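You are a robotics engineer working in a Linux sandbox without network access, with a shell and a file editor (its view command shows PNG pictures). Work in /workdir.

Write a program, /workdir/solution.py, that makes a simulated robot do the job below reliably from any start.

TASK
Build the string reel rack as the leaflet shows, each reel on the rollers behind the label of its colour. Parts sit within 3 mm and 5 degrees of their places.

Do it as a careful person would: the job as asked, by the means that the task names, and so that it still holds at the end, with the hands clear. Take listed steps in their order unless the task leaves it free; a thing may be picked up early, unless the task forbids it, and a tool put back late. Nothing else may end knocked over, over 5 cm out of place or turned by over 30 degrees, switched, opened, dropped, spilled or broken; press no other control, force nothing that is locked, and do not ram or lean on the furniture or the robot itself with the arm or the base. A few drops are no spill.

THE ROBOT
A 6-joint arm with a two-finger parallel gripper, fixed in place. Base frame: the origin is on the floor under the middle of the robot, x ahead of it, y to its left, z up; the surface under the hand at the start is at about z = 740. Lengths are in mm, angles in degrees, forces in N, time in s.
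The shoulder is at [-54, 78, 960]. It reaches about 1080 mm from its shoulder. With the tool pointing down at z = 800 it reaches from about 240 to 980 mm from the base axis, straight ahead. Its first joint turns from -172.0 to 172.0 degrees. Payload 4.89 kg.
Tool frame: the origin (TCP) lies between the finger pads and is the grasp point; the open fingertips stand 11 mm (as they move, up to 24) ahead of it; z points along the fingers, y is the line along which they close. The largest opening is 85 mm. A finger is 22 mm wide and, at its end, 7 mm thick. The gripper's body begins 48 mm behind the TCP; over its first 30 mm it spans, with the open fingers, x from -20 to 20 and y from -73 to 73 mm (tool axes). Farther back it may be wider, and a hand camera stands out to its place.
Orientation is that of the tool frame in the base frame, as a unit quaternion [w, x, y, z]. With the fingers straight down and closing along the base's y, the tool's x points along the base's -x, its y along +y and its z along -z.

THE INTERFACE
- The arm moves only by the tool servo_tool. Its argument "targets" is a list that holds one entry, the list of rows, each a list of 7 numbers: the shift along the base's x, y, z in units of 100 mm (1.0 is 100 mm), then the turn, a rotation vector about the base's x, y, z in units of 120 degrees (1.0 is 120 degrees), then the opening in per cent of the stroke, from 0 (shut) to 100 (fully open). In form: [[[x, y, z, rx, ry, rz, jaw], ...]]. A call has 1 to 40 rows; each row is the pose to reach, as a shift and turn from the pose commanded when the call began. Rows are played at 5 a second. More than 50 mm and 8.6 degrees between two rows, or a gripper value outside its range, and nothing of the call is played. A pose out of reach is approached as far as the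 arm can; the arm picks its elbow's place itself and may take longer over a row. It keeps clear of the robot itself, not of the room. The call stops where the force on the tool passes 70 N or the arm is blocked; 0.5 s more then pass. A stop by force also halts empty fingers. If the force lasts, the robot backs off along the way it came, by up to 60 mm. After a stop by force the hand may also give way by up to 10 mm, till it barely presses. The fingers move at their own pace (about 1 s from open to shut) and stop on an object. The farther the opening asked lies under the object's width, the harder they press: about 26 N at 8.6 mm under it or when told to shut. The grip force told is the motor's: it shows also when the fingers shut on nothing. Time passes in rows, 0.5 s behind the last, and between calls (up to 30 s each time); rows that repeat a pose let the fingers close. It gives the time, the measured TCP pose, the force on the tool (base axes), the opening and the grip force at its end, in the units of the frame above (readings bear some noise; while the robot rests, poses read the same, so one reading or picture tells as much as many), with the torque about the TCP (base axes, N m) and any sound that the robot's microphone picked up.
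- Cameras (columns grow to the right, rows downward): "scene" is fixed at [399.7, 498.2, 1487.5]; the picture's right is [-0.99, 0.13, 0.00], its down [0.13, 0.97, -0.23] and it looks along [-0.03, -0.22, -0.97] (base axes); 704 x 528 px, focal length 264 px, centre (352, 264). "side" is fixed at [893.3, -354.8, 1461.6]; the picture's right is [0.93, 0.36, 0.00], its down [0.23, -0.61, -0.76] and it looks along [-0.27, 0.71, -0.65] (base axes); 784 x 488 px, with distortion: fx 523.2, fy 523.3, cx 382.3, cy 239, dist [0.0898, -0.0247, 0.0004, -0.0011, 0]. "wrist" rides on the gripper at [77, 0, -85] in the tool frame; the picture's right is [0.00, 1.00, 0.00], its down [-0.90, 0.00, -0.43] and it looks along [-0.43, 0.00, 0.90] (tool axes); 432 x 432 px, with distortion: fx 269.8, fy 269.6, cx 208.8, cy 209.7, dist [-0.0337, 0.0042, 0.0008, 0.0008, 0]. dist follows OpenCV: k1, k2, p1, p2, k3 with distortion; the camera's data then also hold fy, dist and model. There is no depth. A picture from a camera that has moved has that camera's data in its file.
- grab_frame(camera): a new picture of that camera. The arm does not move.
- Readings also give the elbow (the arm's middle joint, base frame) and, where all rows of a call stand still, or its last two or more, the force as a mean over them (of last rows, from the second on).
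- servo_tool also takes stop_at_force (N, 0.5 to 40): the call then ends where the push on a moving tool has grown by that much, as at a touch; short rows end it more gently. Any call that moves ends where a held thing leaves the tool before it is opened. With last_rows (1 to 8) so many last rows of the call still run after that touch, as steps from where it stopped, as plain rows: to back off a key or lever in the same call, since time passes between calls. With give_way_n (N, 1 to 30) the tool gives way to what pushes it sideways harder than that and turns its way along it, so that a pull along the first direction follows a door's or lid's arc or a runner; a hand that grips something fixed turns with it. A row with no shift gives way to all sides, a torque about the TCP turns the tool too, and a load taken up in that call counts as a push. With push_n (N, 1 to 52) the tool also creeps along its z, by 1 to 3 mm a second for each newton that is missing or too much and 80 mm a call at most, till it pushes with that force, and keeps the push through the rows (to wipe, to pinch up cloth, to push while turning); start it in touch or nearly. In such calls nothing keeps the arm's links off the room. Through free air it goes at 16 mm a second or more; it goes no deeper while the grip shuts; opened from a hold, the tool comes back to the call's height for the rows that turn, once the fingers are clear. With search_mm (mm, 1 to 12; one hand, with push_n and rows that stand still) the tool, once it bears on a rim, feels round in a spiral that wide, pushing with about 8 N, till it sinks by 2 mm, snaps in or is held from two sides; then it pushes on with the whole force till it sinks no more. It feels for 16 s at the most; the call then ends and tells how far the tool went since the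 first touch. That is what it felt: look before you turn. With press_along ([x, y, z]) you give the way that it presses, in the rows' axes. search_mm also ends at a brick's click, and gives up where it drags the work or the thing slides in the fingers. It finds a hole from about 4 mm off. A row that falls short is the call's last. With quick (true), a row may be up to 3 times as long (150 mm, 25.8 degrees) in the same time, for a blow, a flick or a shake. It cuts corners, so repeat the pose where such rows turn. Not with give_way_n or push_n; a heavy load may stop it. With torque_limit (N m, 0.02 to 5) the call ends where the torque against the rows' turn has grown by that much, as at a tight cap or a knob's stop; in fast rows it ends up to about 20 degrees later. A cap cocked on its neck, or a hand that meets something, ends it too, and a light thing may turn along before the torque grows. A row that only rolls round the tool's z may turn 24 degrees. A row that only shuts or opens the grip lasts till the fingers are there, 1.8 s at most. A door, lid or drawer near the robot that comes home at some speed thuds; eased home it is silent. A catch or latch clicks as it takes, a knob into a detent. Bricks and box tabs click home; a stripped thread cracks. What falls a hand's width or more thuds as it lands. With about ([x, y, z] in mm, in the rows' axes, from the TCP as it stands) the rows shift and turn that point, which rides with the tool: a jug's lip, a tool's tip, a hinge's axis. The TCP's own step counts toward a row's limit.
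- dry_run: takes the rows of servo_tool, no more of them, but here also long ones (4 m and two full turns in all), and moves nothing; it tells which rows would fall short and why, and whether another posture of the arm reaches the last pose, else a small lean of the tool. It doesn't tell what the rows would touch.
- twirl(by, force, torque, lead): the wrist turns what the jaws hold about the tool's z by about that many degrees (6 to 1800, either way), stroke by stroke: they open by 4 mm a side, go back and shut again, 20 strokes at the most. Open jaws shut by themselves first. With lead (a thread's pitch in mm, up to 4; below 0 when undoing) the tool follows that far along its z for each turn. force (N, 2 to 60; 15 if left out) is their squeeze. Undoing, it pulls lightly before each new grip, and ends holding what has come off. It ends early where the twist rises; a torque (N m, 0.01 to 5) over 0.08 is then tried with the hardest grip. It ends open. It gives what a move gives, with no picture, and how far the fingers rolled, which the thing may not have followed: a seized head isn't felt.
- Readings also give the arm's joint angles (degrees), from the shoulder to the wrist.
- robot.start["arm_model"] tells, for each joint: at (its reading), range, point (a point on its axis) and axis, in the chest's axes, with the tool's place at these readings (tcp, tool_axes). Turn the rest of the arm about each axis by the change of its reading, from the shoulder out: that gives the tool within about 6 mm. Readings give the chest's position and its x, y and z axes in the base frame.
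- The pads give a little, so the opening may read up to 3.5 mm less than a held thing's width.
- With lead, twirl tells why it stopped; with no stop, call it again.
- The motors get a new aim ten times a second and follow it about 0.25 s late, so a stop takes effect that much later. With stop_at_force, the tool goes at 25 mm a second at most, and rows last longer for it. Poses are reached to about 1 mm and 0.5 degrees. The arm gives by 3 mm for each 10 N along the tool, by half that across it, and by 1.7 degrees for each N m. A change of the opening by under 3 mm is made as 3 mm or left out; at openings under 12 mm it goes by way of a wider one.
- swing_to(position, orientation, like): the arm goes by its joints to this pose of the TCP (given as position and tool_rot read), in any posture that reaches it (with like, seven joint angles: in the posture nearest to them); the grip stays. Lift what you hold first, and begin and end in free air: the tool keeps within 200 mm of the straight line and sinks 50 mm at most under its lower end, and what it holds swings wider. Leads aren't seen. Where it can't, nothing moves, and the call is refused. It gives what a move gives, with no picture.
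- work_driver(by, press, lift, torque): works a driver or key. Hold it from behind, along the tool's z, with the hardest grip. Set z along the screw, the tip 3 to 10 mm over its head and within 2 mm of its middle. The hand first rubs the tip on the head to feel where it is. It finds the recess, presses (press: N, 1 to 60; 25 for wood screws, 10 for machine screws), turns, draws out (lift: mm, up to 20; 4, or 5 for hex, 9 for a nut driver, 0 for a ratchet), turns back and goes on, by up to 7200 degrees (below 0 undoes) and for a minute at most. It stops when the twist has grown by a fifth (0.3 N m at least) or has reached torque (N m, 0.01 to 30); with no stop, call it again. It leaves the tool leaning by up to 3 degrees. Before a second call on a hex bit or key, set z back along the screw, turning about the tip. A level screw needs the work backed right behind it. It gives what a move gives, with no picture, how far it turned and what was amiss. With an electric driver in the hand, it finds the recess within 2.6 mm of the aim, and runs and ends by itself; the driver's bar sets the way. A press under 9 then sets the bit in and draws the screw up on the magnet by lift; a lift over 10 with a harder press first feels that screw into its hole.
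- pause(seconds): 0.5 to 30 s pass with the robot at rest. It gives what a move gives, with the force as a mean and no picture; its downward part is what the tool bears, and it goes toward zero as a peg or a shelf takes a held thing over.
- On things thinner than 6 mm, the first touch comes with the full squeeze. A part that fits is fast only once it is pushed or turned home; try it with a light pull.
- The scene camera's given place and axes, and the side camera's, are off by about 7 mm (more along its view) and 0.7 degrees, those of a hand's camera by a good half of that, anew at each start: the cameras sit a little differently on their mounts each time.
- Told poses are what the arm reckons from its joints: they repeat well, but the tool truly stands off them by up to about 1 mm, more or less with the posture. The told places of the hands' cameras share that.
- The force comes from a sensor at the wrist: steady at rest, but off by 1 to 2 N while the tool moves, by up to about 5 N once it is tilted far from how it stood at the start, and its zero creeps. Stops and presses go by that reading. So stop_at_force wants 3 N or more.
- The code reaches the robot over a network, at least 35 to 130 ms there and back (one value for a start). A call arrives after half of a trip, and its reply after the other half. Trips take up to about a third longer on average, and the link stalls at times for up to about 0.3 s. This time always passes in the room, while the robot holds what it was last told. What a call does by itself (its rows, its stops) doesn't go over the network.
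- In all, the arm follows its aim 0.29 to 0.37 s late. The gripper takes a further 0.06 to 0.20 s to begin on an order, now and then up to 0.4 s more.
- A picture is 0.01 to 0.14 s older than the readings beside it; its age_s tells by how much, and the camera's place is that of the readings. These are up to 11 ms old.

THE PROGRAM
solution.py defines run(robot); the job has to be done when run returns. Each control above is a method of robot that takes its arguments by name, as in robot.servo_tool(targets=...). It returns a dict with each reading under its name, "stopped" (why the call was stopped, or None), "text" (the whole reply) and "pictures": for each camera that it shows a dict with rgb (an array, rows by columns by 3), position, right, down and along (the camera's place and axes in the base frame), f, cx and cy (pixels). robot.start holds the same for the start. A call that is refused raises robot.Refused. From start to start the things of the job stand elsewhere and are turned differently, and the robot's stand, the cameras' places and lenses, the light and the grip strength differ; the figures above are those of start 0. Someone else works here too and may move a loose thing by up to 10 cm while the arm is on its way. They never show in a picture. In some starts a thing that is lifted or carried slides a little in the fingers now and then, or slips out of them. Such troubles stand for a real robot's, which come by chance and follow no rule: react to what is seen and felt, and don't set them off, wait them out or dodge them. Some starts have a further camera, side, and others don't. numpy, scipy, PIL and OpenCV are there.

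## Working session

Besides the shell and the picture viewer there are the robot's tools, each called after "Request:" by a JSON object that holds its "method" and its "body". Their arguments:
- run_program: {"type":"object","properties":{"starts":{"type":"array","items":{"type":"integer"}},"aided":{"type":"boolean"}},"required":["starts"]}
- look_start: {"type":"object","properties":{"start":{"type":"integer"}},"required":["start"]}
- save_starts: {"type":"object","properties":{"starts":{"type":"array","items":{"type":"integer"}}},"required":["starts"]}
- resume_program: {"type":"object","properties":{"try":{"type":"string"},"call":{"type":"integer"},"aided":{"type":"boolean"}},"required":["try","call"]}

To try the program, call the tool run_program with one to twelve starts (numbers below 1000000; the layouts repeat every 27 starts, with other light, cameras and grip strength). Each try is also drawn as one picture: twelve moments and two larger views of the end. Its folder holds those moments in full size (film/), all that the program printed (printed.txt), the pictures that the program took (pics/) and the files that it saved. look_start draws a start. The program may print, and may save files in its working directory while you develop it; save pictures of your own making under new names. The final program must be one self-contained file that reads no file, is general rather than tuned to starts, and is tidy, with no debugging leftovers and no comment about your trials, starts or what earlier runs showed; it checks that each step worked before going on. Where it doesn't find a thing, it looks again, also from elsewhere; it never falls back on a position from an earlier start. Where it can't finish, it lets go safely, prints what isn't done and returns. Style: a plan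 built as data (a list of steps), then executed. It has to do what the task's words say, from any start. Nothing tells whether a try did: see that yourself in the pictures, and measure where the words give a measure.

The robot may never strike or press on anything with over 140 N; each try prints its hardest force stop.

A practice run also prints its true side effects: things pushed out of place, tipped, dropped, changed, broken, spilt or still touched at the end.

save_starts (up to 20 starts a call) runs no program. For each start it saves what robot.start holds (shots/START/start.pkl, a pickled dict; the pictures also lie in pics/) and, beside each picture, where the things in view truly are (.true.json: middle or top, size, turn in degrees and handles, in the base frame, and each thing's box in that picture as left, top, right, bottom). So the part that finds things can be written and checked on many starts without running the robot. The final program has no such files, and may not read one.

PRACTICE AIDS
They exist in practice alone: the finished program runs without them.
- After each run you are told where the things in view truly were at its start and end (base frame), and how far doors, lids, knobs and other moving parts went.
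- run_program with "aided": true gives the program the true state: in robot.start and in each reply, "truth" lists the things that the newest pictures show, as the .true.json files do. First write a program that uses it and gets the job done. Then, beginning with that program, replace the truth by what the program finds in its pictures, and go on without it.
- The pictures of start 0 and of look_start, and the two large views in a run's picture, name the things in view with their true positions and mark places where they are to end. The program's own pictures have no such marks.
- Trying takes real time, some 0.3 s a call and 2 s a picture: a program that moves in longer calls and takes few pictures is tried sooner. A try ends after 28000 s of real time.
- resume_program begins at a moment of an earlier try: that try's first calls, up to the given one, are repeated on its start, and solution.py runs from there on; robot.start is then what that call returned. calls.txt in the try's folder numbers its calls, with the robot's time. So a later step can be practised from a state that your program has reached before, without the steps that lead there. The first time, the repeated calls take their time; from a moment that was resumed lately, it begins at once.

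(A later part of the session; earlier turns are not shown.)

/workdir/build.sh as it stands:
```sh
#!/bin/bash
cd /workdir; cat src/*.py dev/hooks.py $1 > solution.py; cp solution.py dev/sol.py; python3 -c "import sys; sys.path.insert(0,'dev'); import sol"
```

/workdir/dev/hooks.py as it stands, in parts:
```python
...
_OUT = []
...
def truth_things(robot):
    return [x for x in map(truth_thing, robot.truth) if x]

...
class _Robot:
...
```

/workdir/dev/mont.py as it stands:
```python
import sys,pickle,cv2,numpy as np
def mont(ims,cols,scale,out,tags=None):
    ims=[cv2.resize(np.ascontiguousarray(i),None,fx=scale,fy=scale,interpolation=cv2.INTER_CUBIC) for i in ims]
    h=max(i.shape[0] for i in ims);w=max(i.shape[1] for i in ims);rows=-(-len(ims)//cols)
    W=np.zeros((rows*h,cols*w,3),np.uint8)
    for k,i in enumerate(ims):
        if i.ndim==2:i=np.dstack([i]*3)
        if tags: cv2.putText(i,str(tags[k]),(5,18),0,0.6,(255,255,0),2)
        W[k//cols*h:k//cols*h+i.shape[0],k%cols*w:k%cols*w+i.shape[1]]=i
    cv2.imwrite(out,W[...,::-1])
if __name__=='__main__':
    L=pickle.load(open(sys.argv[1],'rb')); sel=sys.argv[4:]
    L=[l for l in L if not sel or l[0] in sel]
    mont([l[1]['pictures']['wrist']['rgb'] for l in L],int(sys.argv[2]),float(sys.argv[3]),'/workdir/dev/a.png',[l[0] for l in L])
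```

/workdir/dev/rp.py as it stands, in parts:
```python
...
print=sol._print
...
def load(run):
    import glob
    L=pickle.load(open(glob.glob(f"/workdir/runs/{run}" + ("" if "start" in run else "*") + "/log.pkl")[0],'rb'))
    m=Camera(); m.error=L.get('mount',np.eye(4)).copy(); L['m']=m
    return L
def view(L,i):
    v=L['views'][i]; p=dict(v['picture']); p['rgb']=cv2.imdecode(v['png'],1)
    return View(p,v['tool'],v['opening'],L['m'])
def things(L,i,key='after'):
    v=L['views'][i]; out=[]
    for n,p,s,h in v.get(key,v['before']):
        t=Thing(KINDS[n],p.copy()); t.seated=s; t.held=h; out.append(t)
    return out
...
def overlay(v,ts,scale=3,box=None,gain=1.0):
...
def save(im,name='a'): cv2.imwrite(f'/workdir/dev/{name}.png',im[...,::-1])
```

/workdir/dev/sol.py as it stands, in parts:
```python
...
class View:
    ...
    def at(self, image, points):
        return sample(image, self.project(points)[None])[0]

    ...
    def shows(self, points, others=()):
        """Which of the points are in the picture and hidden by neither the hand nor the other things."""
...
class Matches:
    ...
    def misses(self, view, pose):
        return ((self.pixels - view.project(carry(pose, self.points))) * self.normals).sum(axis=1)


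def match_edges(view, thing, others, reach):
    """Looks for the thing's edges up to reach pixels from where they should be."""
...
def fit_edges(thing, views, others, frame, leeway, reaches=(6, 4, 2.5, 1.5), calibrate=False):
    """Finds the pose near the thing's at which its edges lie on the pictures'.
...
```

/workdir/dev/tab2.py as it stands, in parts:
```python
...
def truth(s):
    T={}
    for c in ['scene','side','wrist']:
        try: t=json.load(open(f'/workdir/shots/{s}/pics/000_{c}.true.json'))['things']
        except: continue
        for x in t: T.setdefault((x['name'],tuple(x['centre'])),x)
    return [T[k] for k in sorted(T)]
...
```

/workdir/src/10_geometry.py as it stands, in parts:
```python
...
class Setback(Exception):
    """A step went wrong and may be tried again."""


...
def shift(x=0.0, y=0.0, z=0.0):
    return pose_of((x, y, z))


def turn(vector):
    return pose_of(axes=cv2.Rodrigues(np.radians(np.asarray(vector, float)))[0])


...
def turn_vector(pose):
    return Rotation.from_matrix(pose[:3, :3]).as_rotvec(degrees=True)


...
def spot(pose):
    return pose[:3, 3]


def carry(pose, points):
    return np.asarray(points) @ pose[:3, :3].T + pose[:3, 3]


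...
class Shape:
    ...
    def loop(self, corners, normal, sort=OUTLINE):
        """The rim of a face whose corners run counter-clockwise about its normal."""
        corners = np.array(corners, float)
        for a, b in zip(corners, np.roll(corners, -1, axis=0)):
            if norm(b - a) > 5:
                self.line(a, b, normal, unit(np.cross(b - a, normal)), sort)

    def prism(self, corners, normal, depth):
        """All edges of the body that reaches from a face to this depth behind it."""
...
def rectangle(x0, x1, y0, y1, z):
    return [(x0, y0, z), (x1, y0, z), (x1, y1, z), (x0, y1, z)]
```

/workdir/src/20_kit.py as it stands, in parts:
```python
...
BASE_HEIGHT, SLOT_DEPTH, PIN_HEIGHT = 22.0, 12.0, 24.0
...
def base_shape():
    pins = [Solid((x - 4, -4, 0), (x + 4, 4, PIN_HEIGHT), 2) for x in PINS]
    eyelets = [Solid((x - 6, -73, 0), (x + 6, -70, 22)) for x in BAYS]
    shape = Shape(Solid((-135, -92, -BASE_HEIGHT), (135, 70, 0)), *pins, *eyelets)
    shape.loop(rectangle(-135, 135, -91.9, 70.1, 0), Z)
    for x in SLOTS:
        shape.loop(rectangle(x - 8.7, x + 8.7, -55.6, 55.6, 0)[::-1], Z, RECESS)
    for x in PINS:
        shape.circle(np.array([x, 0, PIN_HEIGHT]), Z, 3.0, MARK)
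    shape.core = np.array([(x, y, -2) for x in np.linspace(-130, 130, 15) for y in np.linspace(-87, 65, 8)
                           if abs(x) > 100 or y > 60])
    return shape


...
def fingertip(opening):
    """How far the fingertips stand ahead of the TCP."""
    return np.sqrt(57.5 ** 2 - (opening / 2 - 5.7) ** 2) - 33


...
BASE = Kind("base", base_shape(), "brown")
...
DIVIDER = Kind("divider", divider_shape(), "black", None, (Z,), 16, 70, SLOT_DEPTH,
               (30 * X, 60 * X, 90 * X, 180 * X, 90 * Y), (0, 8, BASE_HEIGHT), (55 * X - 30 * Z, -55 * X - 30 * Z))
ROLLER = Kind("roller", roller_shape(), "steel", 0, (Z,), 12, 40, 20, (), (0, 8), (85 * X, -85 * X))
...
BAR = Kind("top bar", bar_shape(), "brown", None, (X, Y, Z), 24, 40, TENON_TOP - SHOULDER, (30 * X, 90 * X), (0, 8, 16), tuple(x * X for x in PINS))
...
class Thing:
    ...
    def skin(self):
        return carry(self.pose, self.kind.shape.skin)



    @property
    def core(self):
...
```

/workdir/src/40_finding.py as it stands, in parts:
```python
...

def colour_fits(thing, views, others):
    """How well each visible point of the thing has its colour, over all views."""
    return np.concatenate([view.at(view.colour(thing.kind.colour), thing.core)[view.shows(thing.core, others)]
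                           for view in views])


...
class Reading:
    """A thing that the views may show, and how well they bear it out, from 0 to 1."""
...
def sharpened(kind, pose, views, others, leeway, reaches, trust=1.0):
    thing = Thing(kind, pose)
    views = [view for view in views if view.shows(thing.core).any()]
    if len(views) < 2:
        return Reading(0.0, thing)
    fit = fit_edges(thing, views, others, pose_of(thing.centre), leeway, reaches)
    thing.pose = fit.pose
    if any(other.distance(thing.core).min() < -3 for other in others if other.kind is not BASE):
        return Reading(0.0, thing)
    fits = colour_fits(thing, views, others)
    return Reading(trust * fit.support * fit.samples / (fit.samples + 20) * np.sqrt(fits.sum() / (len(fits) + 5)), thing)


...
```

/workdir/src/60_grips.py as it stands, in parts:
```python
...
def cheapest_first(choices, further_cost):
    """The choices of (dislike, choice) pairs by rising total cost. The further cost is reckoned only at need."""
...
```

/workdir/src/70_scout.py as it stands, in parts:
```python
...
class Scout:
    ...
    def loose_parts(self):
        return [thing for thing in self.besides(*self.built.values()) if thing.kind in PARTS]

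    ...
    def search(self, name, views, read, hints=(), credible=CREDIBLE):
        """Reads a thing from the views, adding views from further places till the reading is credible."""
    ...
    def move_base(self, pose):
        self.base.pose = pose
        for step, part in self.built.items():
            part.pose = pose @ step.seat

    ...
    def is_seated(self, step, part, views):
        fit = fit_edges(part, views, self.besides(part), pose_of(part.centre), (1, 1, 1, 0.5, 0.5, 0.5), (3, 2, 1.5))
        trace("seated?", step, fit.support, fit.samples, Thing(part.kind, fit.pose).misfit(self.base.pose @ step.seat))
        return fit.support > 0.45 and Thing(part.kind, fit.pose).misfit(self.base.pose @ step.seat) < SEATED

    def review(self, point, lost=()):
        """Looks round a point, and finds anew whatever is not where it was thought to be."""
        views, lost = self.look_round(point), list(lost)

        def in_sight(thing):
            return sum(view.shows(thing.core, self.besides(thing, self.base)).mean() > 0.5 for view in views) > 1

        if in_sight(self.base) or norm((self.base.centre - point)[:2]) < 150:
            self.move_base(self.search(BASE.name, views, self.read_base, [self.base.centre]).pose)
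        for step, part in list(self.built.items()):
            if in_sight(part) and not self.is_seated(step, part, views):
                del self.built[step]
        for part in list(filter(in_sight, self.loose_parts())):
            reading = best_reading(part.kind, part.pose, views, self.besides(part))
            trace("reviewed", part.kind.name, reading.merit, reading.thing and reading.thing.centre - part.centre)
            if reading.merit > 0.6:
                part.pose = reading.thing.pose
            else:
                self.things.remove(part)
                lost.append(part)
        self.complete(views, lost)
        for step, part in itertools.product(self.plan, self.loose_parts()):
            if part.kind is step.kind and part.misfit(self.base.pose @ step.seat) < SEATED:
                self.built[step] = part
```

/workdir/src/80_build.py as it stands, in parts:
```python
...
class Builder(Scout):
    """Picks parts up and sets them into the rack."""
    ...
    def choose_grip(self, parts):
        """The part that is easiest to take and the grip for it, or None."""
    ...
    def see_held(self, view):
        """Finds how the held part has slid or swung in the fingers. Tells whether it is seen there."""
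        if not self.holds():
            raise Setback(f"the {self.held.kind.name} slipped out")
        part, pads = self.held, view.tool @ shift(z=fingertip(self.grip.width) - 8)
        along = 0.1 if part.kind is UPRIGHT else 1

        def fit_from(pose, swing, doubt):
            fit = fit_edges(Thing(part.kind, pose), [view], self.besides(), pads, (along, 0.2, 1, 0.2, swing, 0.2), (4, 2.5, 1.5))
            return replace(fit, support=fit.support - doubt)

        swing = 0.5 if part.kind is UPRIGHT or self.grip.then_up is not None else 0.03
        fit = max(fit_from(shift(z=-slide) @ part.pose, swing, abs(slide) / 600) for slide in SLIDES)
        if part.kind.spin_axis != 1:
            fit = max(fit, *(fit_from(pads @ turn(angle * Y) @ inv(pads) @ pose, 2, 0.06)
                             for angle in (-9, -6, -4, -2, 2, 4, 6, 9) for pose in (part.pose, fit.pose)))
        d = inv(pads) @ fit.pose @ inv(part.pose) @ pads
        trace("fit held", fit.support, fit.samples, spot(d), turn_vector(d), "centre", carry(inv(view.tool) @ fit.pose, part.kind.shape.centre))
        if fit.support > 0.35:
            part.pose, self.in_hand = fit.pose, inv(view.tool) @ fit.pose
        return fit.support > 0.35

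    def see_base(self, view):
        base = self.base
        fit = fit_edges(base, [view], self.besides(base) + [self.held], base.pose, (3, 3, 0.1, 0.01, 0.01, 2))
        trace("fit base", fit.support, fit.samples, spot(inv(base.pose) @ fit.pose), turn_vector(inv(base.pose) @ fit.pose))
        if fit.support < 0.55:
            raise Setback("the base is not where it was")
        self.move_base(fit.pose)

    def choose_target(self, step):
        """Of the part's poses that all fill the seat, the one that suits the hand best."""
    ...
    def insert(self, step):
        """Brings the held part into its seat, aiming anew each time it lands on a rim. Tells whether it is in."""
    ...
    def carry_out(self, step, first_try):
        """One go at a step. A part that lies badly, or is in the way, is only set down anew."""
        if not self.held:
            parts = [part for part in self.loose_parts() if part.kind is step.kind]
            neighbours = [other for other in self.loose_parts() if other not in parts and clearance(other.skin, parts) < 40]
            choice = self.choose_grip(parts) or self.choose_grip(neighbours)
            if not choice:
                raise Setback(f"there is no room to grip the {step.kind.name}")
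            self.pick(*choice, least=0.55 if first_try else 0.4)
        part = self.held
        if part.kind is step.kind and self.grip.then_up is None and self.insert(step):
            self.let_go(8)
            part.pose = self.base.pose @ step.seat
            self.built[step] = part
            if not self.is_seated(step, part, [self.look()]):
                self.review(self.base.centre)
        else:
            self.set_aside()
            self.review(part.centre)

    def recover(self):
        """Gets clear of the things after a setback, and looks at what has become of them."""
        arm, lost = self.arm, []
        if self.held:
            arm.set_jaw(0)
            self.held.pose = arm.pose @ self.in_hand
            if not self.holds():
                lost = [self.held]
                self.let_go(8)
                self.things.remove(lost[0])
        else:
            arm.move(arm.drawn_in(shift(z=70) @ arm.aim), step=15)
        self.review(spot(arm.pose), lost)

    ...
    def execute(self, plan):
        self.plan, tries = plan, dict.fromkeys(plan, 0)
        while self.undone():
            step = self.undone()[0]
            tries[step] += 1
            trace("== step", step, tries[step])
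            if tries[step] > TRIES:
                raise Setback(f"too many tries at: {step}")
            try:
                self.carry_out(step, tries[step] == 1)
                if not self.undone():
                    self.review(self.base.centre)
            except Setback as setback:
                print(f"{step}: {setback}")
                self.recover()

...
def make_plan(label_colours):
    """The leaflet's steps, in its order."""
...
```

View /workdir/dev/a.png

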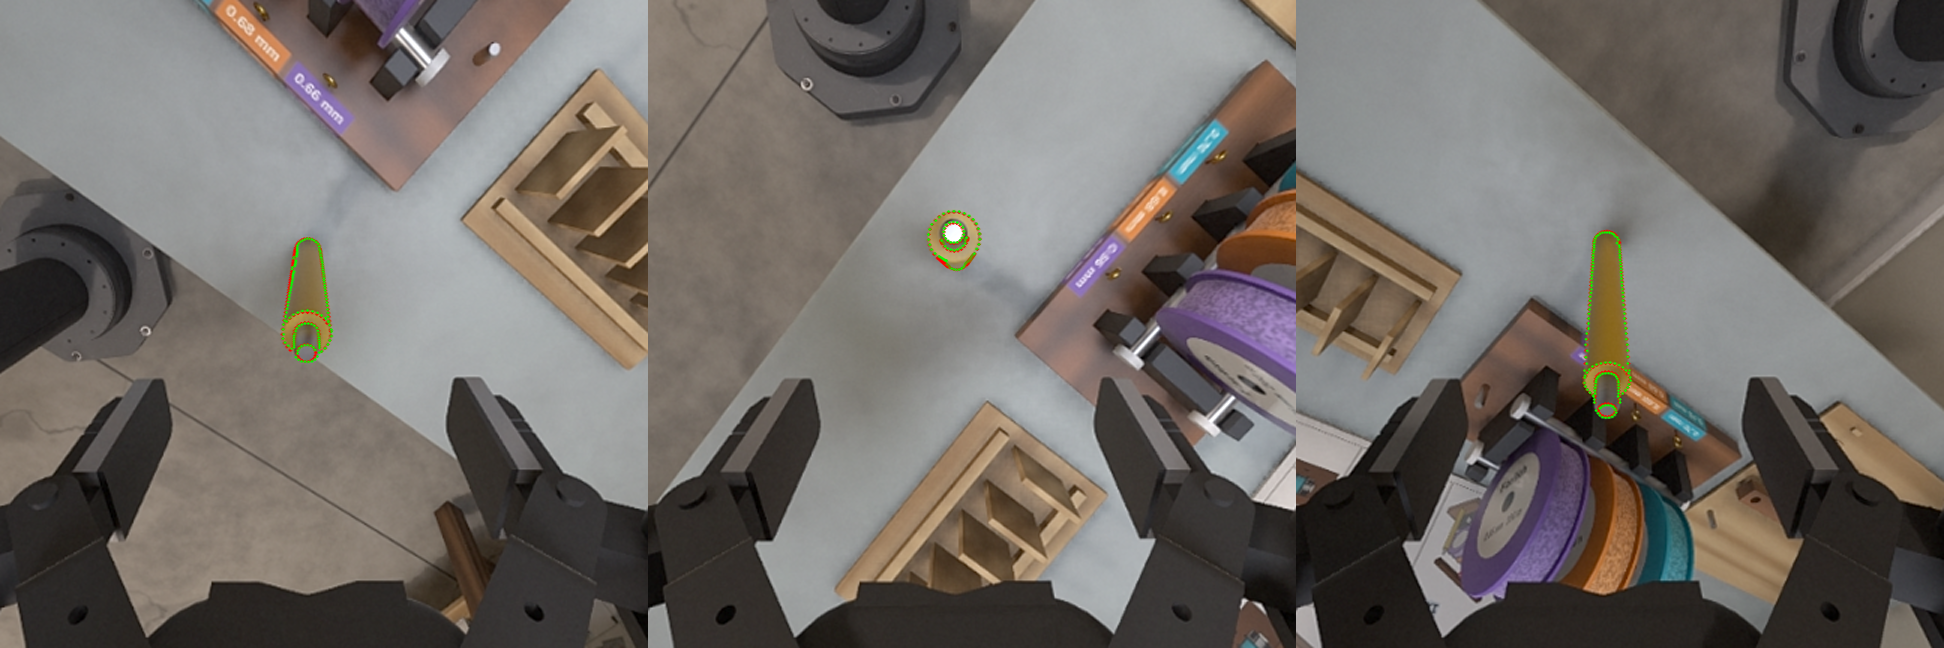

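```bash
cd /workdir/dev; cat > t.py <<'E'
from rp import *
L=load('011')
for i in (12,15,18,21,23):
    v=view(L,i); ts=things(L,i,'before'); part=[t for t in ts if t.held][0]; others=[t for t in ts if t is not part]
    pads=v.tool@shift(z=fingertip(16)-8)
    print('view',i,'prior',carry(inv(v.tool),part.centre))
    seen=set()
    for tag,pose,sw in [(f's{s}',shift(z=-s)@part.pose,0.03) for s in (0,2,-2,4)]+[(f'a{a}',pads@turn(a*Y)@inv(pads)@part.pose,2) for a in (-4,-2,2,4)]:
        f=fit_edges(Thing(part.kind,pose),[v],others,pads,(1,0.2,1,0.2,sw,0.2),(4,2.5,1.5))
        m=match_edges(v,Thing(part.kind,f.pose),others,2.5); ok=m.found&(abs(m.misses(v,f.pose))<1)
        print('  ',tag,round(f.support,2),f.samples,'all',round(ok.mean(),2),len(ok),carry(inv(v.tool),spot(f.pose)),round(turn_vector(inv(pads)@f.pose@inv(part.pose)@pads)[1],2))
v=view(L,21); ts=things(L,21)
save(np.hstack([overlay(v,[t for t in ts if t.held],5,(160,100,260,390),1.8),overlay(v,[t for t in things(L,21,'before') if t.held],5,(160,100,260,390),1.8),overlay(view(L,12),[t for t in things(L,12) if t.held],5,(160,100,260,390),1.8)]))
E
python3 t.py
```

```text
view 12 prior [-0.48 -0.   26.51]
   s0 0.92 108 all 0.88 116 [-0.33 -0.13 26.32] -0.0
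   s2 0.82 107 all 0.83 115 [-0.42 -0.12 28.53] -0.0
   s-2 0.72 99 all 0.68 107 [ 0.18 -0.14 24.09] -0.0
   s4 0.73 107 all 0.75 115 [-0.83 -0.13 30.4 ] 0.0
   a-4 0.83 99 all 0.84 107 [-0.87 -0.11 25.75] -1.6
   a-2 0.88 108 all 0.89 116 [-0.44 -0.14 26.79] -0.66
   a2 0.91 108 all 0.87 116 [-0.38 -0.13 26.37] -0.04
   a4 0.91 108 all 0.88 116 [-0.23 -0.13 26.17] 0.12
view 15 prior [ 0.09 -0.   26.5 ]
   s0 0.83 106 all 0.84 114 [ 0.5  -0.14 26.28] -0.0
   s2 0.82 106 all 0.76 114 [ 0.07 -0.15 26.77] -0.0
   s-2 0.6 106 all 0.63 114 [ 0.94 -0.15 24.39] -0.0
   s4 0.73 104 all 0.75 112 [-0.4  -0.09 30.2 ] 0.0
   a-4 0.76 106 all 0.78 114 [-0.38 -0.19 25.68] -1.46
   a-2 0.79 106 all 0.81 114 [ 0.04 -0.15 26.89] -0.48
   a2 0.86 106 all 0.8 114 [-0.07 -0.15 26.57] 0.27
   a4 0.88 106 all 0.82 114 [ 0.07 -0.16 26.28] 0.58
view 18 prior [-0.28  0.   26.1 ]
   s0 0.77 106 all 0.79 114 [ 0.09 -0.1  25.4 ] -0.0
   s2 0.73 107 all 0.75 115 [-0.46 -0.1  28.1 ] -0.0
   s-2 0.77 98 all 0.78 106 [ 0.14 -0.11 23.78] -0.0
   s4 0.66 105 all 0.68 113 [-0.88 -0.09 29.77] 0.0
   a-4 0.75 106 all 0.77 114 [-0.55 -0.14 26.31] -0.74
   a-2 0.81 106 all 0.82 114 [-0.39 -0.13 26.1 ] -0.57
   a2 0.8 106 all 0.82 114 [-0.45 -0.13 25.83] -0.08
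   a4 0.8 106 all 0.81 114 [-0.42 -0.13 25.75] -0.01
view 21 prior [-0.35 -0.   26.8 ]
   s0 0.67 107 all 0.7 115 [-0.72 -0.12 26.11] -0.0
   s2 0.69 108 all 0.71 116 [-1.31 -0.14 28.4 ] 0.0
   s-2 0.63 107 all 0.65 115 [-0.61 -0.12 25.81] 0.0
   s4 0.65 108 all 0.67 116 [-1.82 -0.16 30.37] 0.0
   a-4 0.77 107 all 0.78 115 [-1.36 -0.17 26.85] -0.61
   a-2 0.76 107 all 0.77 115 [-1.25 -0.17 26.74] -0.49
   a2 0.68 107 all 0.7 115 [-0.83 -0.14 26.24] -0.11
   a4 0.77 105 all 0.78 113 [-1.28 -0.16 26.18] 0.59
view 23 prior [-1.91 -0.29 27.79]
   s0 0.76 105 all 0.78 113 [-2.07 -0.14 27.93] 0.0
   s2 0.75 105 all 0.77 113 [-2.2  -0.13 28.19] -0.0
   s-2 0.72 105 all 0.74 113 [-1.48 -0.14 25.76] 0.0
   s4 0.51 105 all 0.55 113 [-2.99 -0.19 31.22] 0.0
   a-4 0.81 105 all 0.82 113 [-1.87 -0.12 27.7 ] 0.18
   a-2 0.84 105 all 0.85 113 [-1.74 -0.12 27.52] 0.3
   a2 0.85 105 all 0.83 113 [-1.6  -0.11 27.16] 0.72
   a4 0.69 96 all 0.71 104 [-0.28 -0.16 28.25] 3.46
```

View /workdir/dev/a.png

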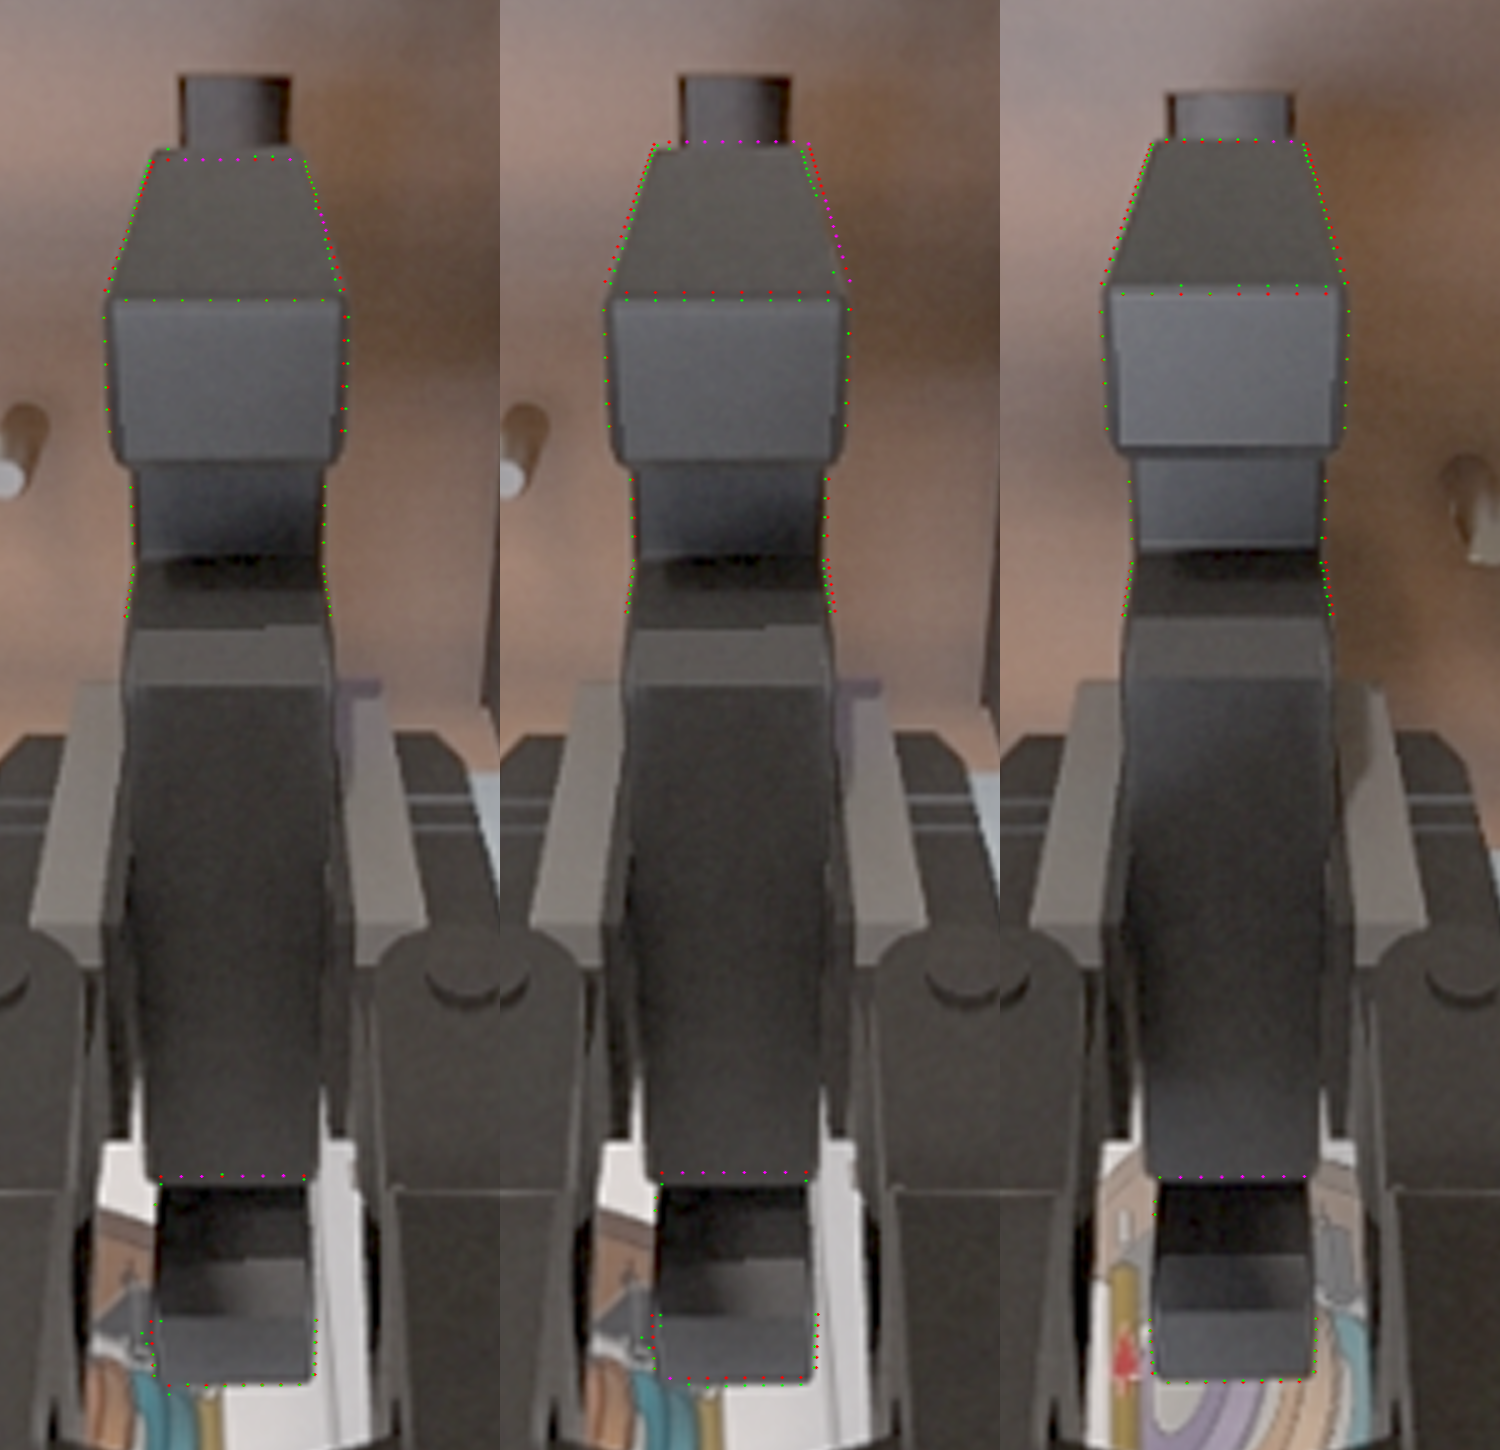

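```bash
cd /workdir; python3 - <<'E'
import re
def sub(f,a,b,n=1):
    s=open('src/'+f).read(); assert s.count(a)>=1,(f,a); open('src/'+f,'w').write(s.replace(a,b))
sub('20_kit.py',"    shape.loop(rectangle(-135, 135, -91.9, 70.1, 0), Z)\n","    shape.prism(rectangle(-135, 135, -91.9, 70.1, 0), Z, BASE_HEIGHT)\n")
sub('20_kit.py',"        return carry(self.pose, self.kind.shape.skin)\n\n\n\n","        return carry(self.pose, self.kind.shape.skin)\n\n")
sub('10_geometry.py','''    """A step went wrong and may be tried again."""
''','''    """A step went wrong and may be tried again. place tells where to look, if not below the hand."""

    def __init__(self, message, place=None):
        super().__init__(message)
        self.place = place
''')
sub('80_build.py',"inv(pads) @ pose, 2, 0.06)","inv(pads) @ pose, 2, 0.12)")
sub('80_build.py',"base.pose, (3, 3, 0.1, 0.01, 0.01, 2))","base.pose, (1, 1, 0.1, 0.01, 0.01, 0.6), (3, 2, 1.5))")
sub('80_build.py','''raise Setback("the base is not where it was")''','''raise Setback("the base is not where it was", base.centre)''')
sub('80_build.py','''raise Setback(f"there is no room to grip the {step.kind.name}")''','''raise Setback(f"there is no room to grip the {step.kind.name}", parts[0].centre)''')
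sub('80_build.py','''        if part.kind is step.kind and self.grip.then_up is None and self.insert(step):
''','''        ready = part.kind is step.kind and self.grip.then_up is None
        if ready and self.insert(step):
''')
sub('80_build.py','''            self.review(part.centre)

    def recover(self):''','''            self.review(part.centre)
            if ready:
                self.review(self.base.centre)

    def recover(self, setback):''')
sub('80_build.py',"self.review(spot(arm.pose), lost)","self.review(spot(arm.pose) if setback.place is None else setback.place, lost)")
sub('80_build.py',"self.recover()","self.recover(setback)")
sub('70_scout.py','''        if in_sight(self.base) or norm((self.base.centre - point)[:2]) < 150:
            self.move_base(self.search(BASE.name, views, self.read_base, [self.base.centre]).pose)
        for step, part in list(self.built.items()):
            if in_sight(part) and not self.is_seated(step, part, views):
                del self.built[step]
''','''        if norm((self.base.centre - point)[:2]) < 150:
            self.move_base(self.search(BASE.name, views, self.read_base).pose)
            self.built = {step: part for step, part in self.built.items() if not in_sight(part) or self.is_seated(step, part, views)}
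''')
sub('40_finding.py','''def colour_fits(thing, views, others):
    """How well each visible point of the thing has its colour, over all views."""
    return np.concatenate([view.at(view.colour(thing.kind.colour), thing.core)[view.shows(thing.core, others)]
                           for view in views])
''','''def colour_share(thing, views, others):
    """How much of the thing has its colour. The best view weighs most, since others may be dazzled."""
    fits = [view.at(view.colour(thing.kind.colour), thing.core)[view.shows(thing.core, others)] for view in views]
    overall = sum(map(np.sum, fits)) / (sum(map(len, fits)) + 5)
    return max(overall, *((overall + 2 * fit.sum() / (len(fit) + 10)) / 3 for fit in fits))
''')
sub('40_finding.py','''    fits = colour_fits(thing, views, others)
    return Reading(trust * fit.support * fit.samples / (fit.samples + 20) * np.sqrt(fits.sum() / (len(fits) + 5)), thing)
''','''    return Reading(trust * fit.support * fit.samples / (fit.samples + 20) * np.sqrt(colour_share(thing, views, others)), thing)
''')
E
cat > dev/ed.py <<'E'
def sub(f,a,b):
    import glob
    f=glob.glob(f'/workdir/src/{f}*')[0]
    s=open(f).read(); assert s.count(a)>=1,(f,a); open(f,'w').write(s.replace(a,b))
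E
./build.sh; cd dev; cat > fake.py <<'E'
import pickle,sys,json,numpy as np
from rp import *
from tab2 import truth
class Fake:
    Refused=KeyError
    def __init__(s,n):
        s.start=pickle.load(open(f'/workdir/shots/{n}/start.pkl','rb')); s.start['truth']=truth(n)
class Stub(Room):
    def __init__(s,things):
        within=np.vstack([150*np.array([X,Y,-X,-Y]),*(t.skin for t in things)]); s.outline=ConvexHull(within[:,:2]).equations
def one(n):
    r=sol._Robot(Fake(n)); b=Builder(r); b.things=truth_things(r); b.base=[t for t in b.things if t.kind is BASE][0]; b.room=Stub(b.things)
    out=[]
    for step in make_plan(('teal','orange','purple')):
        parts=[t for t in b.loose_parts() if t.kind is step.kind]
        c=b.choose_grip(parts)
        if not c: out.append(f'NOGRIP({step.kind.name},{len(parts)})'); continue
        part,grip=c; a=float(sol._OUT[-1].split()[2])
        b.held,b.in_hand,b.grip=part,grip.in_hand,grip
        t=b.choose_target(step) if grip.then_up is None else None; c=float(sol._OUT[-1].split()[2])
        b.held=None; b.built[step]=part; part.pose=b.base.pose@step.seat
        out.append(f"{step.kind.name[0]}{a:.0f}/"+(f"{c:.0f}" if t else "NONE" if grip.then_up is None else "turn"))
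    return str(n)+' '+' '.join(out)
if __name__=='__main__':
    from multiprocessing import Pool
    with Pool(2) as p:
        for o in p.imap(one,range(27)): print(o)
E
time python3 fake.py
```

```text
multiprocessing.pool.RemoteTraceback: 
"""
Traceback (most recent call last):
  File "/workdir/dev/fake.py", line 22, in one
    out.append(f"{step.kind.name[0]}{a:.0f}/"+(f"{c:.0f}" if t else "NONE" if grip.then_up is None else "turn"))
                                                             ^
ValueError: The truth value of an array with more than one element is ambiguous. Use a.any() or a.all()
"""

The above exception was the direct cause of the following exception:

Traceback (most recent call last):
  File "/workdir/dev/fake.py", line 27, in <module>
    for o in p.imap(one,range(27)): print(o)
             ~~~~~~^^^^^^^^^^^^^^^
ValueError: The truth value of an array with more than one element is ambiguous. Use a.any() or a.all()

real	0m1.048s
user	0m1.360s
sys	0m0.108s
```

```bash
cd /workdir/dev; sed -i 's/if t else "NONE"/if t is not None else "NONE"/' fake.py; time python3 fake.py
```

```text
0 d1/0 d1/0 d12/4 d16/0 r1/5 r1/5 t0/0 o14/2 p0/2 u0/1 u0/1 t5/1
1 d1/0 d1/0 d3/0 d4/4 r1/5 r1/5 t0/0 o14/2 p0/2 u0/1 u0/1 t5/1
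2 d0/1 d0/1 d16/1 d17/1 r1/4 r1/5 t1/1 o14/3 p1/3 u0/3 u0/0 t5/0
3 d1/0 d1/0 d3/2 d17/0 r1/5 r10/NONE t1/0 o14/2 p0/2 u0/1 u0/1 t5/1
4 d1/0 d1/0 d13/0 d17/0 r1/5 r1/5 t1/0 o14/2 p1/2 u0/1 u0/1 t5/1
5 d0/0 d3/0 d16/0 d17/0 r1/5 r1/5 t0/0 o14/2 p0/2 u0/1 u0/1 t5/1
6 d1/1 d1/1 d10/8 d12/2 r1/4 r1/4 t1/1 o14/3 p0/3 u0/0 u0/13 t5/0
7 d0/0 d1/0 d0/0 d17/0 r1/5 r1/5 t1/0 o14/2 p1/2 u0/1 u0/1 t5/1
8 d0/0 d1/0 d3/2 d0/0 r1/5 r1/5 t1/0 o14/2 p0/2 u0/2 u0/1 t5/1
9 d0/0 d4/4 d9/0 d16/0 r1/5 r1/5 t0/0 o14/2 p0/2 u0/1 u0/1 t5/1
10 d0/0 d1/0 d16/0 d16/0 r1/5 r1/5 t0/0 o15/2 p0/2 u0/1 u0/1 t5/1
11 d0/1 d0/1 d0/1 d16/1 r1/4 NOGRIP(roller,1) t0/1 o13/3 p0/3 u0/0 u0/2 t55/turn
12 d0/0 d0/0 d16/0 d17/0 r1/5 r1/5 t1/0 o14/2 p0/2 u0/1 u0/1 t5/1
13 d0/0 d1/0 d15/0 d17/0 r1/5 r1/5 t0/0 o14/2 p0/2 u0/1 u0/1 t5/1
14 d0/1 d0/1 d3/5 d17/1 r1/5 r1/5 t1/1 o15/3 p0/3 u0/0 u0/2 t5/0
15 d1/0 d1/0 d12/4 d16/0 r1/5 r1/5 t2/0 o16/2 p0/2 u0/1 u0/1 t5/1
16 d0/0 d0/0 d1/0 d8/7 r1/5 r1/5 t0/0 o14/2 p0/2 u0/1 u0/1 t5/1
17 d4/1 d0/1 d6/4 d29/turn r1/5 r1/5 t1/1 o14/2 p1/2 u0/2 u0/1 t5/1
18 d1/0 d1/0 d10/7 d17/0 r1/5 r1/5 t1/0 o15/2 p1/2 u0/1 u0/1 t5/1
19 d0/1 d3/3 d4/5 d7/3 r1/4 r1/5 t0/1 o14/3 p0/3 u0/2 u0/0 t5/0
20 d0/1 d0/1 d1/1 d17/3 r1/5 r1/5 t0/1 o14/3 p0/3 u0/0 u0/6 t5/0
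21 d0/0 d0/0 d16/0 d17/0 r1/5 r1/5 t0/0 o14/2 p0/2 u0/2 u0/1 t5/1
22 d0/0 d1/0 d2/3 d12/3 r1/5 r1/5 t1/0 o14/2 p1/2 u0/1 u0/2 t5/1
23 d0/0 d0/0 d1/0 d16/0 r1/5 r1/5 t0/0 o14/2 p0/2 u0/1 u1/1 t5/1
24 d0/0 d1/1 d7/8 d8/8 r1/5 r1/5 t1/1 o14/2 p1/2 u0/0 u0/2 t5/0
25 d0/1 d1/0 d1/0 d11/7 r1/5 r1/5 t1/1 o14/2 p1/2 u0/1 u0/1 t5/1
26 d0/1 d0/1 d3/3 d17/1 r1/5 r1/5 t0/1 o14/2 p0/3 u0/0 u0/6 t5/0
real	3m1.108s
user	5m52.361s
sys	0m0.216s
```

```bash
cd /workdir/dev; python3 - <<'E'
from ed import sub
sub('80','''    def choose_grip(self, parts):
        """The part that is easiest to take and the grip for it, or None."""
''','''    def choose_grip(self, parts, step=None):
        """The part that is easiest to take and the grip for it, or None. With a step, the grip must suit that too."""
''')
sub('80','''        return next(cheapest_first(choices, further_cost), None)
''','''        for part, grip in cheapest_first(choices, further_cost):
            if not step or grip.then_up is not None or self.choose_target(step, grip.in_hand) is not None:
                return part, grip
        return None
''')
sub('80','def choose_target(self, step):','def choose_target(self, step, in_hand):')
sub('80','tool = self.base.pose @ step.seat @ like @ inv(self.in_hand)','tool = self.base.pose @ step.seat @ like @ inv(in_hand)')
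sub('80','self.choose_target(step)\n','self.choose_target(step, self.in_hand)\n')
sub('80','self.choose_grip(parts) or','self.choose_grip(parts, step) or')
E
cd ..; ./build.sh; cd dev; sed -i 's/b.choose_grip(parts)/b.choose_grip(parts,step)/; s/b.choose_target(step)/b.choose_target(step,grip.in_hand)/' fake.py; cat > t.py <<'E'
from fake import *
print(one(3))
r=sol._Robot(Fake(11)); b=Builder(r); b.things=truth_things(r); b.base=[t for t in b.things if t.kind is BASE][0]; b.room=Stub(b.things)
b.things=[t for t in b.things if t.kind is not DIVIDER]
for t in b.things: print(t.kind.name,t.centre,turn_vector(t.pose))
p,g=b.choose_grip([t for t in b.things if t.kind is ROLLER]); b.things.remove(p)
c=b.choose_grip([t for t in b.things if t.kind is BAR]); print(c and c[1],sol._OUT[-1])
E
python3 t.py
```

```text
3 d0/0 d0/0 d2/2 d0/0 r5/5 r5/5 t0/0 o2/2 p2/2 u1/1 u1/1 t1/1
orange reel [772. 131. 808.] [  -0.   -0. -149.]
purple reel [704. 254. 808.] [  -0.   -0. -149.]
base [515. 350. 763.] [ 0.  0. 35.]
roller [233. 488. 758.] [  0.   0. -45.]
roller [272. 527. 758.] [  0.   0. -45.]
teal reel [736. 192. 808.] [  -0.   -0. -149.]
top bar [293. 550. 759.] [ 21.8   -9.03 -44.38]
upright [439.  534.  839.5] [  0.   0. -45.]
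upright [488.  583.  839.5] [  0.   0. -45.]
Grip(tool=array([[ 1.  , -0.  , -0.  , 32.  ],
       [-0.  , -0.92, -0.39,  7.09],
       [ 0.  ,  0.39, -0.92, 17.71],
       [ 0.  ,  0.  ,  0.  ,  1.  ]]), width=24, dislike=25.0, then_up=array([0., 0., 1.]), in_hand=array([[  1.  ,  -0.  ,  -0.  , -32.  ],
       [ -0.  ,  -1.  ,  -0.  ,   0.  ],
       [ -0.  ,   0.  ,  -1.  ,  19.15],
       [  0.  ,   0.  ,   0.  ,   1.  ]]), opening=31) [0] choice 54.94
```

Request:
{"method": "run_program", "body": {"starts": [11,17,3,6], "aided": true}}

```text
start 11: the program ran to its end; ended at 531 s after 255 calls; force stops 0; side effects: none; picture: runs/012_start11/film.png
truly, at the start (base frame, mm): reel rack base middle [515.0, 350.0, 763.0], turned 35.0 degrees; black divider middle [259.0, 790.0, 770.0], turned -26.0 degrees; black divider middle [346.0, 684.0, 778.0], turned -45.0 degrees; black divider middle [468.0, 731.0, 770.0], turned -32.0 degrees; black divider middle [381.0, 639.0, 778.0], turned -53.0 degrees; steel roller middle [233.0, 488.0, 758.0], turned -135.0 degrees; yellow upright middle [439.0, 534.0, 841.0], turned -45.0 degrees; steel roller middle [272.0, 527.0, 758.0], turned -135.0 degrees; yellow upright middle [488.0, 583.0, 841.0], turned -45.0 degrees; wooden top bar middle [293.0, 550.0, 759.0], turned -45.0 degrees; teal string reel middle [736.0, 192.0, 808.0], turned -149.0 degrees; orange string reel middle [772.0, 131.0, 808.0], turned -149.0 degrees; purple string reel middle [704.0, 254.0, 808.0], turned -149.0 degrees; reel board middle [738.0, 193.0, 771.0], turned -59.0 degrees
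truly, at the end (base frame, mm): reel rack base middle [515.0, 350.0, 763.0], turned 35.0 degrees; black divider middle [574.0, 406.0, 780.0], turned -145.0 degrees; black divider middle [487.0, 344.0, 780.0], turned -144.0 degrees; black divider middle [442.0, 312.0, 780.0], turned -145.0 degrees; black divider middle [530.0, 375.0, 780.0], turned -145.0 degrees; steel roller middle [529.0, 331.0, 800.0], turned 126.0 degrees; yellow upright middle [603.0, 426.0, 855.0], turned 137.0 degrees; steel roller middle [488.0, 388.0, 800.0], turned 125.0 degrees; yellow upright middle [414.0, 292.0, 855.0], turned -70.0 degrees; wooden top bar middle [509.0, 359.0, 937.0], turned -145.0 degrees; teal string reel middle [464.0, 327.0, 855.0], turned 126.0 degrees; orange string reel middle [509.0, 359.0, 856.0], turned 126.0 degrees; purple string reel middle [552.0, 390.0, 856.0], turned 126.0 degrees
The rack is built.
real 903 cpu 95

start 17: the program ran to its end; ended at 500 s after 261 calls; force stops 0; side effects: none; picture: runs/012_start17/film.png
truly, at the start (base frame, mm): reel rack base middle [570.0, 157.0, 763.0], turned 138.0 degrees; black divider middle [520.0, 532.0, 770.0], turned -176.0 degrees; black divider middle [315.0, 615.0, 752.0], turned -45.0 degrees; black divider middle [425.0, 450.0, 778.0], turned 145.0 degrees; black divider middle [460.0, 428.0, 778.0], turned -45.0 degrees; steel roller middle [269.0, 311.0, 758.0], turned -135.0 degrees; yellow upright middle [474.0, 357.0, 841.0], turned -45.0 degrees; steel roller middle [308.0, 350.0, 758.0], turned -135.0 degrees; yellow upright middle [524.0, 407.0, 841.0], turned -45.0 degrees; wooden top bar middle [349.0, 391.0, 763.0], turned -45.0 degrees; teal string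 reel middle [796.0, -10.0, 808.0], turned -135.0 degrees; orange string reel middle [846.0, -59.0, 808.0], turned -135.0 degrees; purple string reel middle [750.0, 42.0, 808.0], turned -135.0 degrees; rack parts board middle [359.0, 402.0, 754.0], turned -45.0 degrees
truly, at the end (base frame, mm): reel rack base middle [570.0, 157.0, 763.0], turned 138.0 degrees; black divider middle [623.0, 94.0, 780.0], turned 138.0 degrees; black divider middle [503.0, 203.0, 780.0], turned 138.0 degrees; black divider middle [543.0, 167.0, 780.0], turned 138.0 degrees; black divider middle [582.0, 131.0, 780.0], turned -42.0 degrees; steel roller middle [587.0, 175.0, 800.0], turned -132.0 degrees; yellow upright middle [649.0, 71.0, 855.0], turned 55.0 degrees; steel roller middle [539.0, 123.0, 800.0], turned -132.0 degrees; yellow upright middle [477.0, 227.0, 855.0], turned -107.0 degrees; wooden top bar middle [563.0, 149.0, 937.0], turned -42.0 degrees; teal string reel middle [602.0, 113.0, 855.0], turned -132.0 degrees; orange string reel middle [562.0, 149.0, 855.0], turned -132.0 degrees; purple string reel middle [522.0, 185.0, 855.0], turned -132.0 degrees
The rack is built.
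real 821 cpu 51

start 3: the program ran to its end; ended at 462 s after 231 calls; force stops 0; side effects: none; picture: runs/012_start3/film.png
truly, at the start (base frame, mm): reel rack base middle [617.0, 281.0, 763.0], turned -97.0 degrees; black divider middle [406.0, 775.0, 770.0], turned 171.0 degrees; black divider middle [387.0, 644.0, 778.0], turned -141.0 degrees; black divider middle [584.0, 613.0, 770.0], turned -140.0 degrees; black divider middle [470.0, 510.0, 778.0], turned -41.0 degrees; steel roller middle [281.0, 426.0, 758.0], turned -140.0 degrees; yellow upright middle [490.0, 453.0, 841.0], turned -50.0 degrees; steel roller middle [323.0, 462.0, 758.0], turned -140.0 degrees; yellow upright middle [544.0, 498.0, 841.0], turned -50.0 degrees; wooden top bar middle [317.0, 538.0, 763.0], turned -54.0 degrees; teal string reel middle [832.0, 96.0, 808.0], turned -135.0 degrees; orange string reel middle [881.0, 47.0, 808.0], turned -135.0 degrees; purple string reel middle [785.0, 149.0, 808.0], turned -135.0 degrees; reel board middle [833.0, 98.0, 771.0], turned -45.0 degrees
truly, at the end (base frame, mm): reel rack base middle [617.0, 281.0, 763.0], turned -97.0 degrees; black divider middle [638.0, 360.0, 780.0], turned 83.0 degrees; black divider middle [631.0, 306.0, 780.0], turned 83.0 degrees; black divider middle [624.0, 253.0, 780.0], turned 83.0 degrees; black divider middle [617.0, 199.0, 780.0], turned -97.0 degrees; steel roller middle [592.0, 284.0, 800.0], turned 173.0 degrees; yellow upright middle [642.0, 394.0, 855.0], turned -167.0 degrees; steel roller middle [662.0, 275.0, 800.0], turned -7.0 degrees; yellow upright middle [613.0, 164.0, 855.0], turned -22.0 degrees; wooden top bar middle [627.0, 280.0, 937.0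], turned -98.0 degrees; teal string reel middle [634.0, 333.0, 855.0], turned 173.0 degrees; orange string reel middle [628.0, 279.0, 855.0], turned 173.0 degrees; purple string reel middle [620.0, 225.0, 856.0], turned 173.0 degrees
The rack is built.
real 771 cpu 66

start 6: the program ran to its end; ended at 682 s after 337 calls; force stops 0; side effects: none; picture: runs/012_start6/film.png
truly, at the start (base frame, mm): reel rack base middle [678.0, 235.0, 763.0], turned 31.0 degrees; black divider middle [467.0, 564.0, 778.0], turned 28.0 degrees; black divider middle [425.0, 768.0, 770.0], turned -21.0 degrees; black divider middle [564.0, 616.0, 770.0], turned 37.0 degrees; black divider middle [517.0, 594.0, 778.0], turned -136.0 degrees; steel roller middle [355.0, 373.0, 758.0], turned -136.0 degrees; yellow upright middle [561.0, 417.0, 841.0], turned -46.0 degrees; steel roller middle [394.0, 411.0, 758.0], turned -136.0 degrees; yellow upright middle [611.0, 466.0, 841.0], turned -46.0 degrees; wooden top bar middle [435.0, 452.0, 763.0], turned -46.0 degrees; teal string reel middle [859.0, 69.0, 808.0], turned -139.0 degrees; orange string reel middle [905.0, 16.0, 808.0], turned -139.0 degrees; purple string reel middle [816.0, 125.0, 808.0], turned -139.0 degrees; rack parts board middle [446.0, 462.0, 754.0], turned -46.0 degrees
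truly, at the end (base frame, mm): reel rack base middle [678.0, 235.0, 763.0], turned 31.0 degrees; black divider middle [742.0, 286.0, 780.0], turned -149.0 degrees; black divider middle [603.0, 203.0, 780.0], turned -149.0 degrees; black divider middle [696.0, 259.0, 780.0], turned 31.0 degrees; black divider middle [649.0, 231.0, 780.0], turned -149.0 degrees; steel roller middle [691.0, 215.0, 800.0], turned -59.0 degrees; yellow upright middle [572.0, 186.0, 855.0], turned -58.0 degrees; steel roller middle [655.0, 275.0, 800.0], turned -59.0 degrees; yellow upright middle [772.0, 304.0, 855.0], turned 146.0 degrees; wooden top bar middle [672.0, 244.0, 937.0], turned 31.0 degrees; teal string reel middle [626.0, 217.0, 856.0], turned 121.0 degrees; orange string reel middle [673.0, 245.0, 856.0], turned 121.0 degrees; purple string reel middle [719.0, 273.0, 856.0], turned 121.0 degrees
divider into slot 2: stopped in row 25: the held thing left the tool; the commanded pose is now the measured one
divider into slot 3: stopped in row 6: the held thing left the tool; the commanded pose is now the measured one
The rack is built.
real 1123 cpu 98
```

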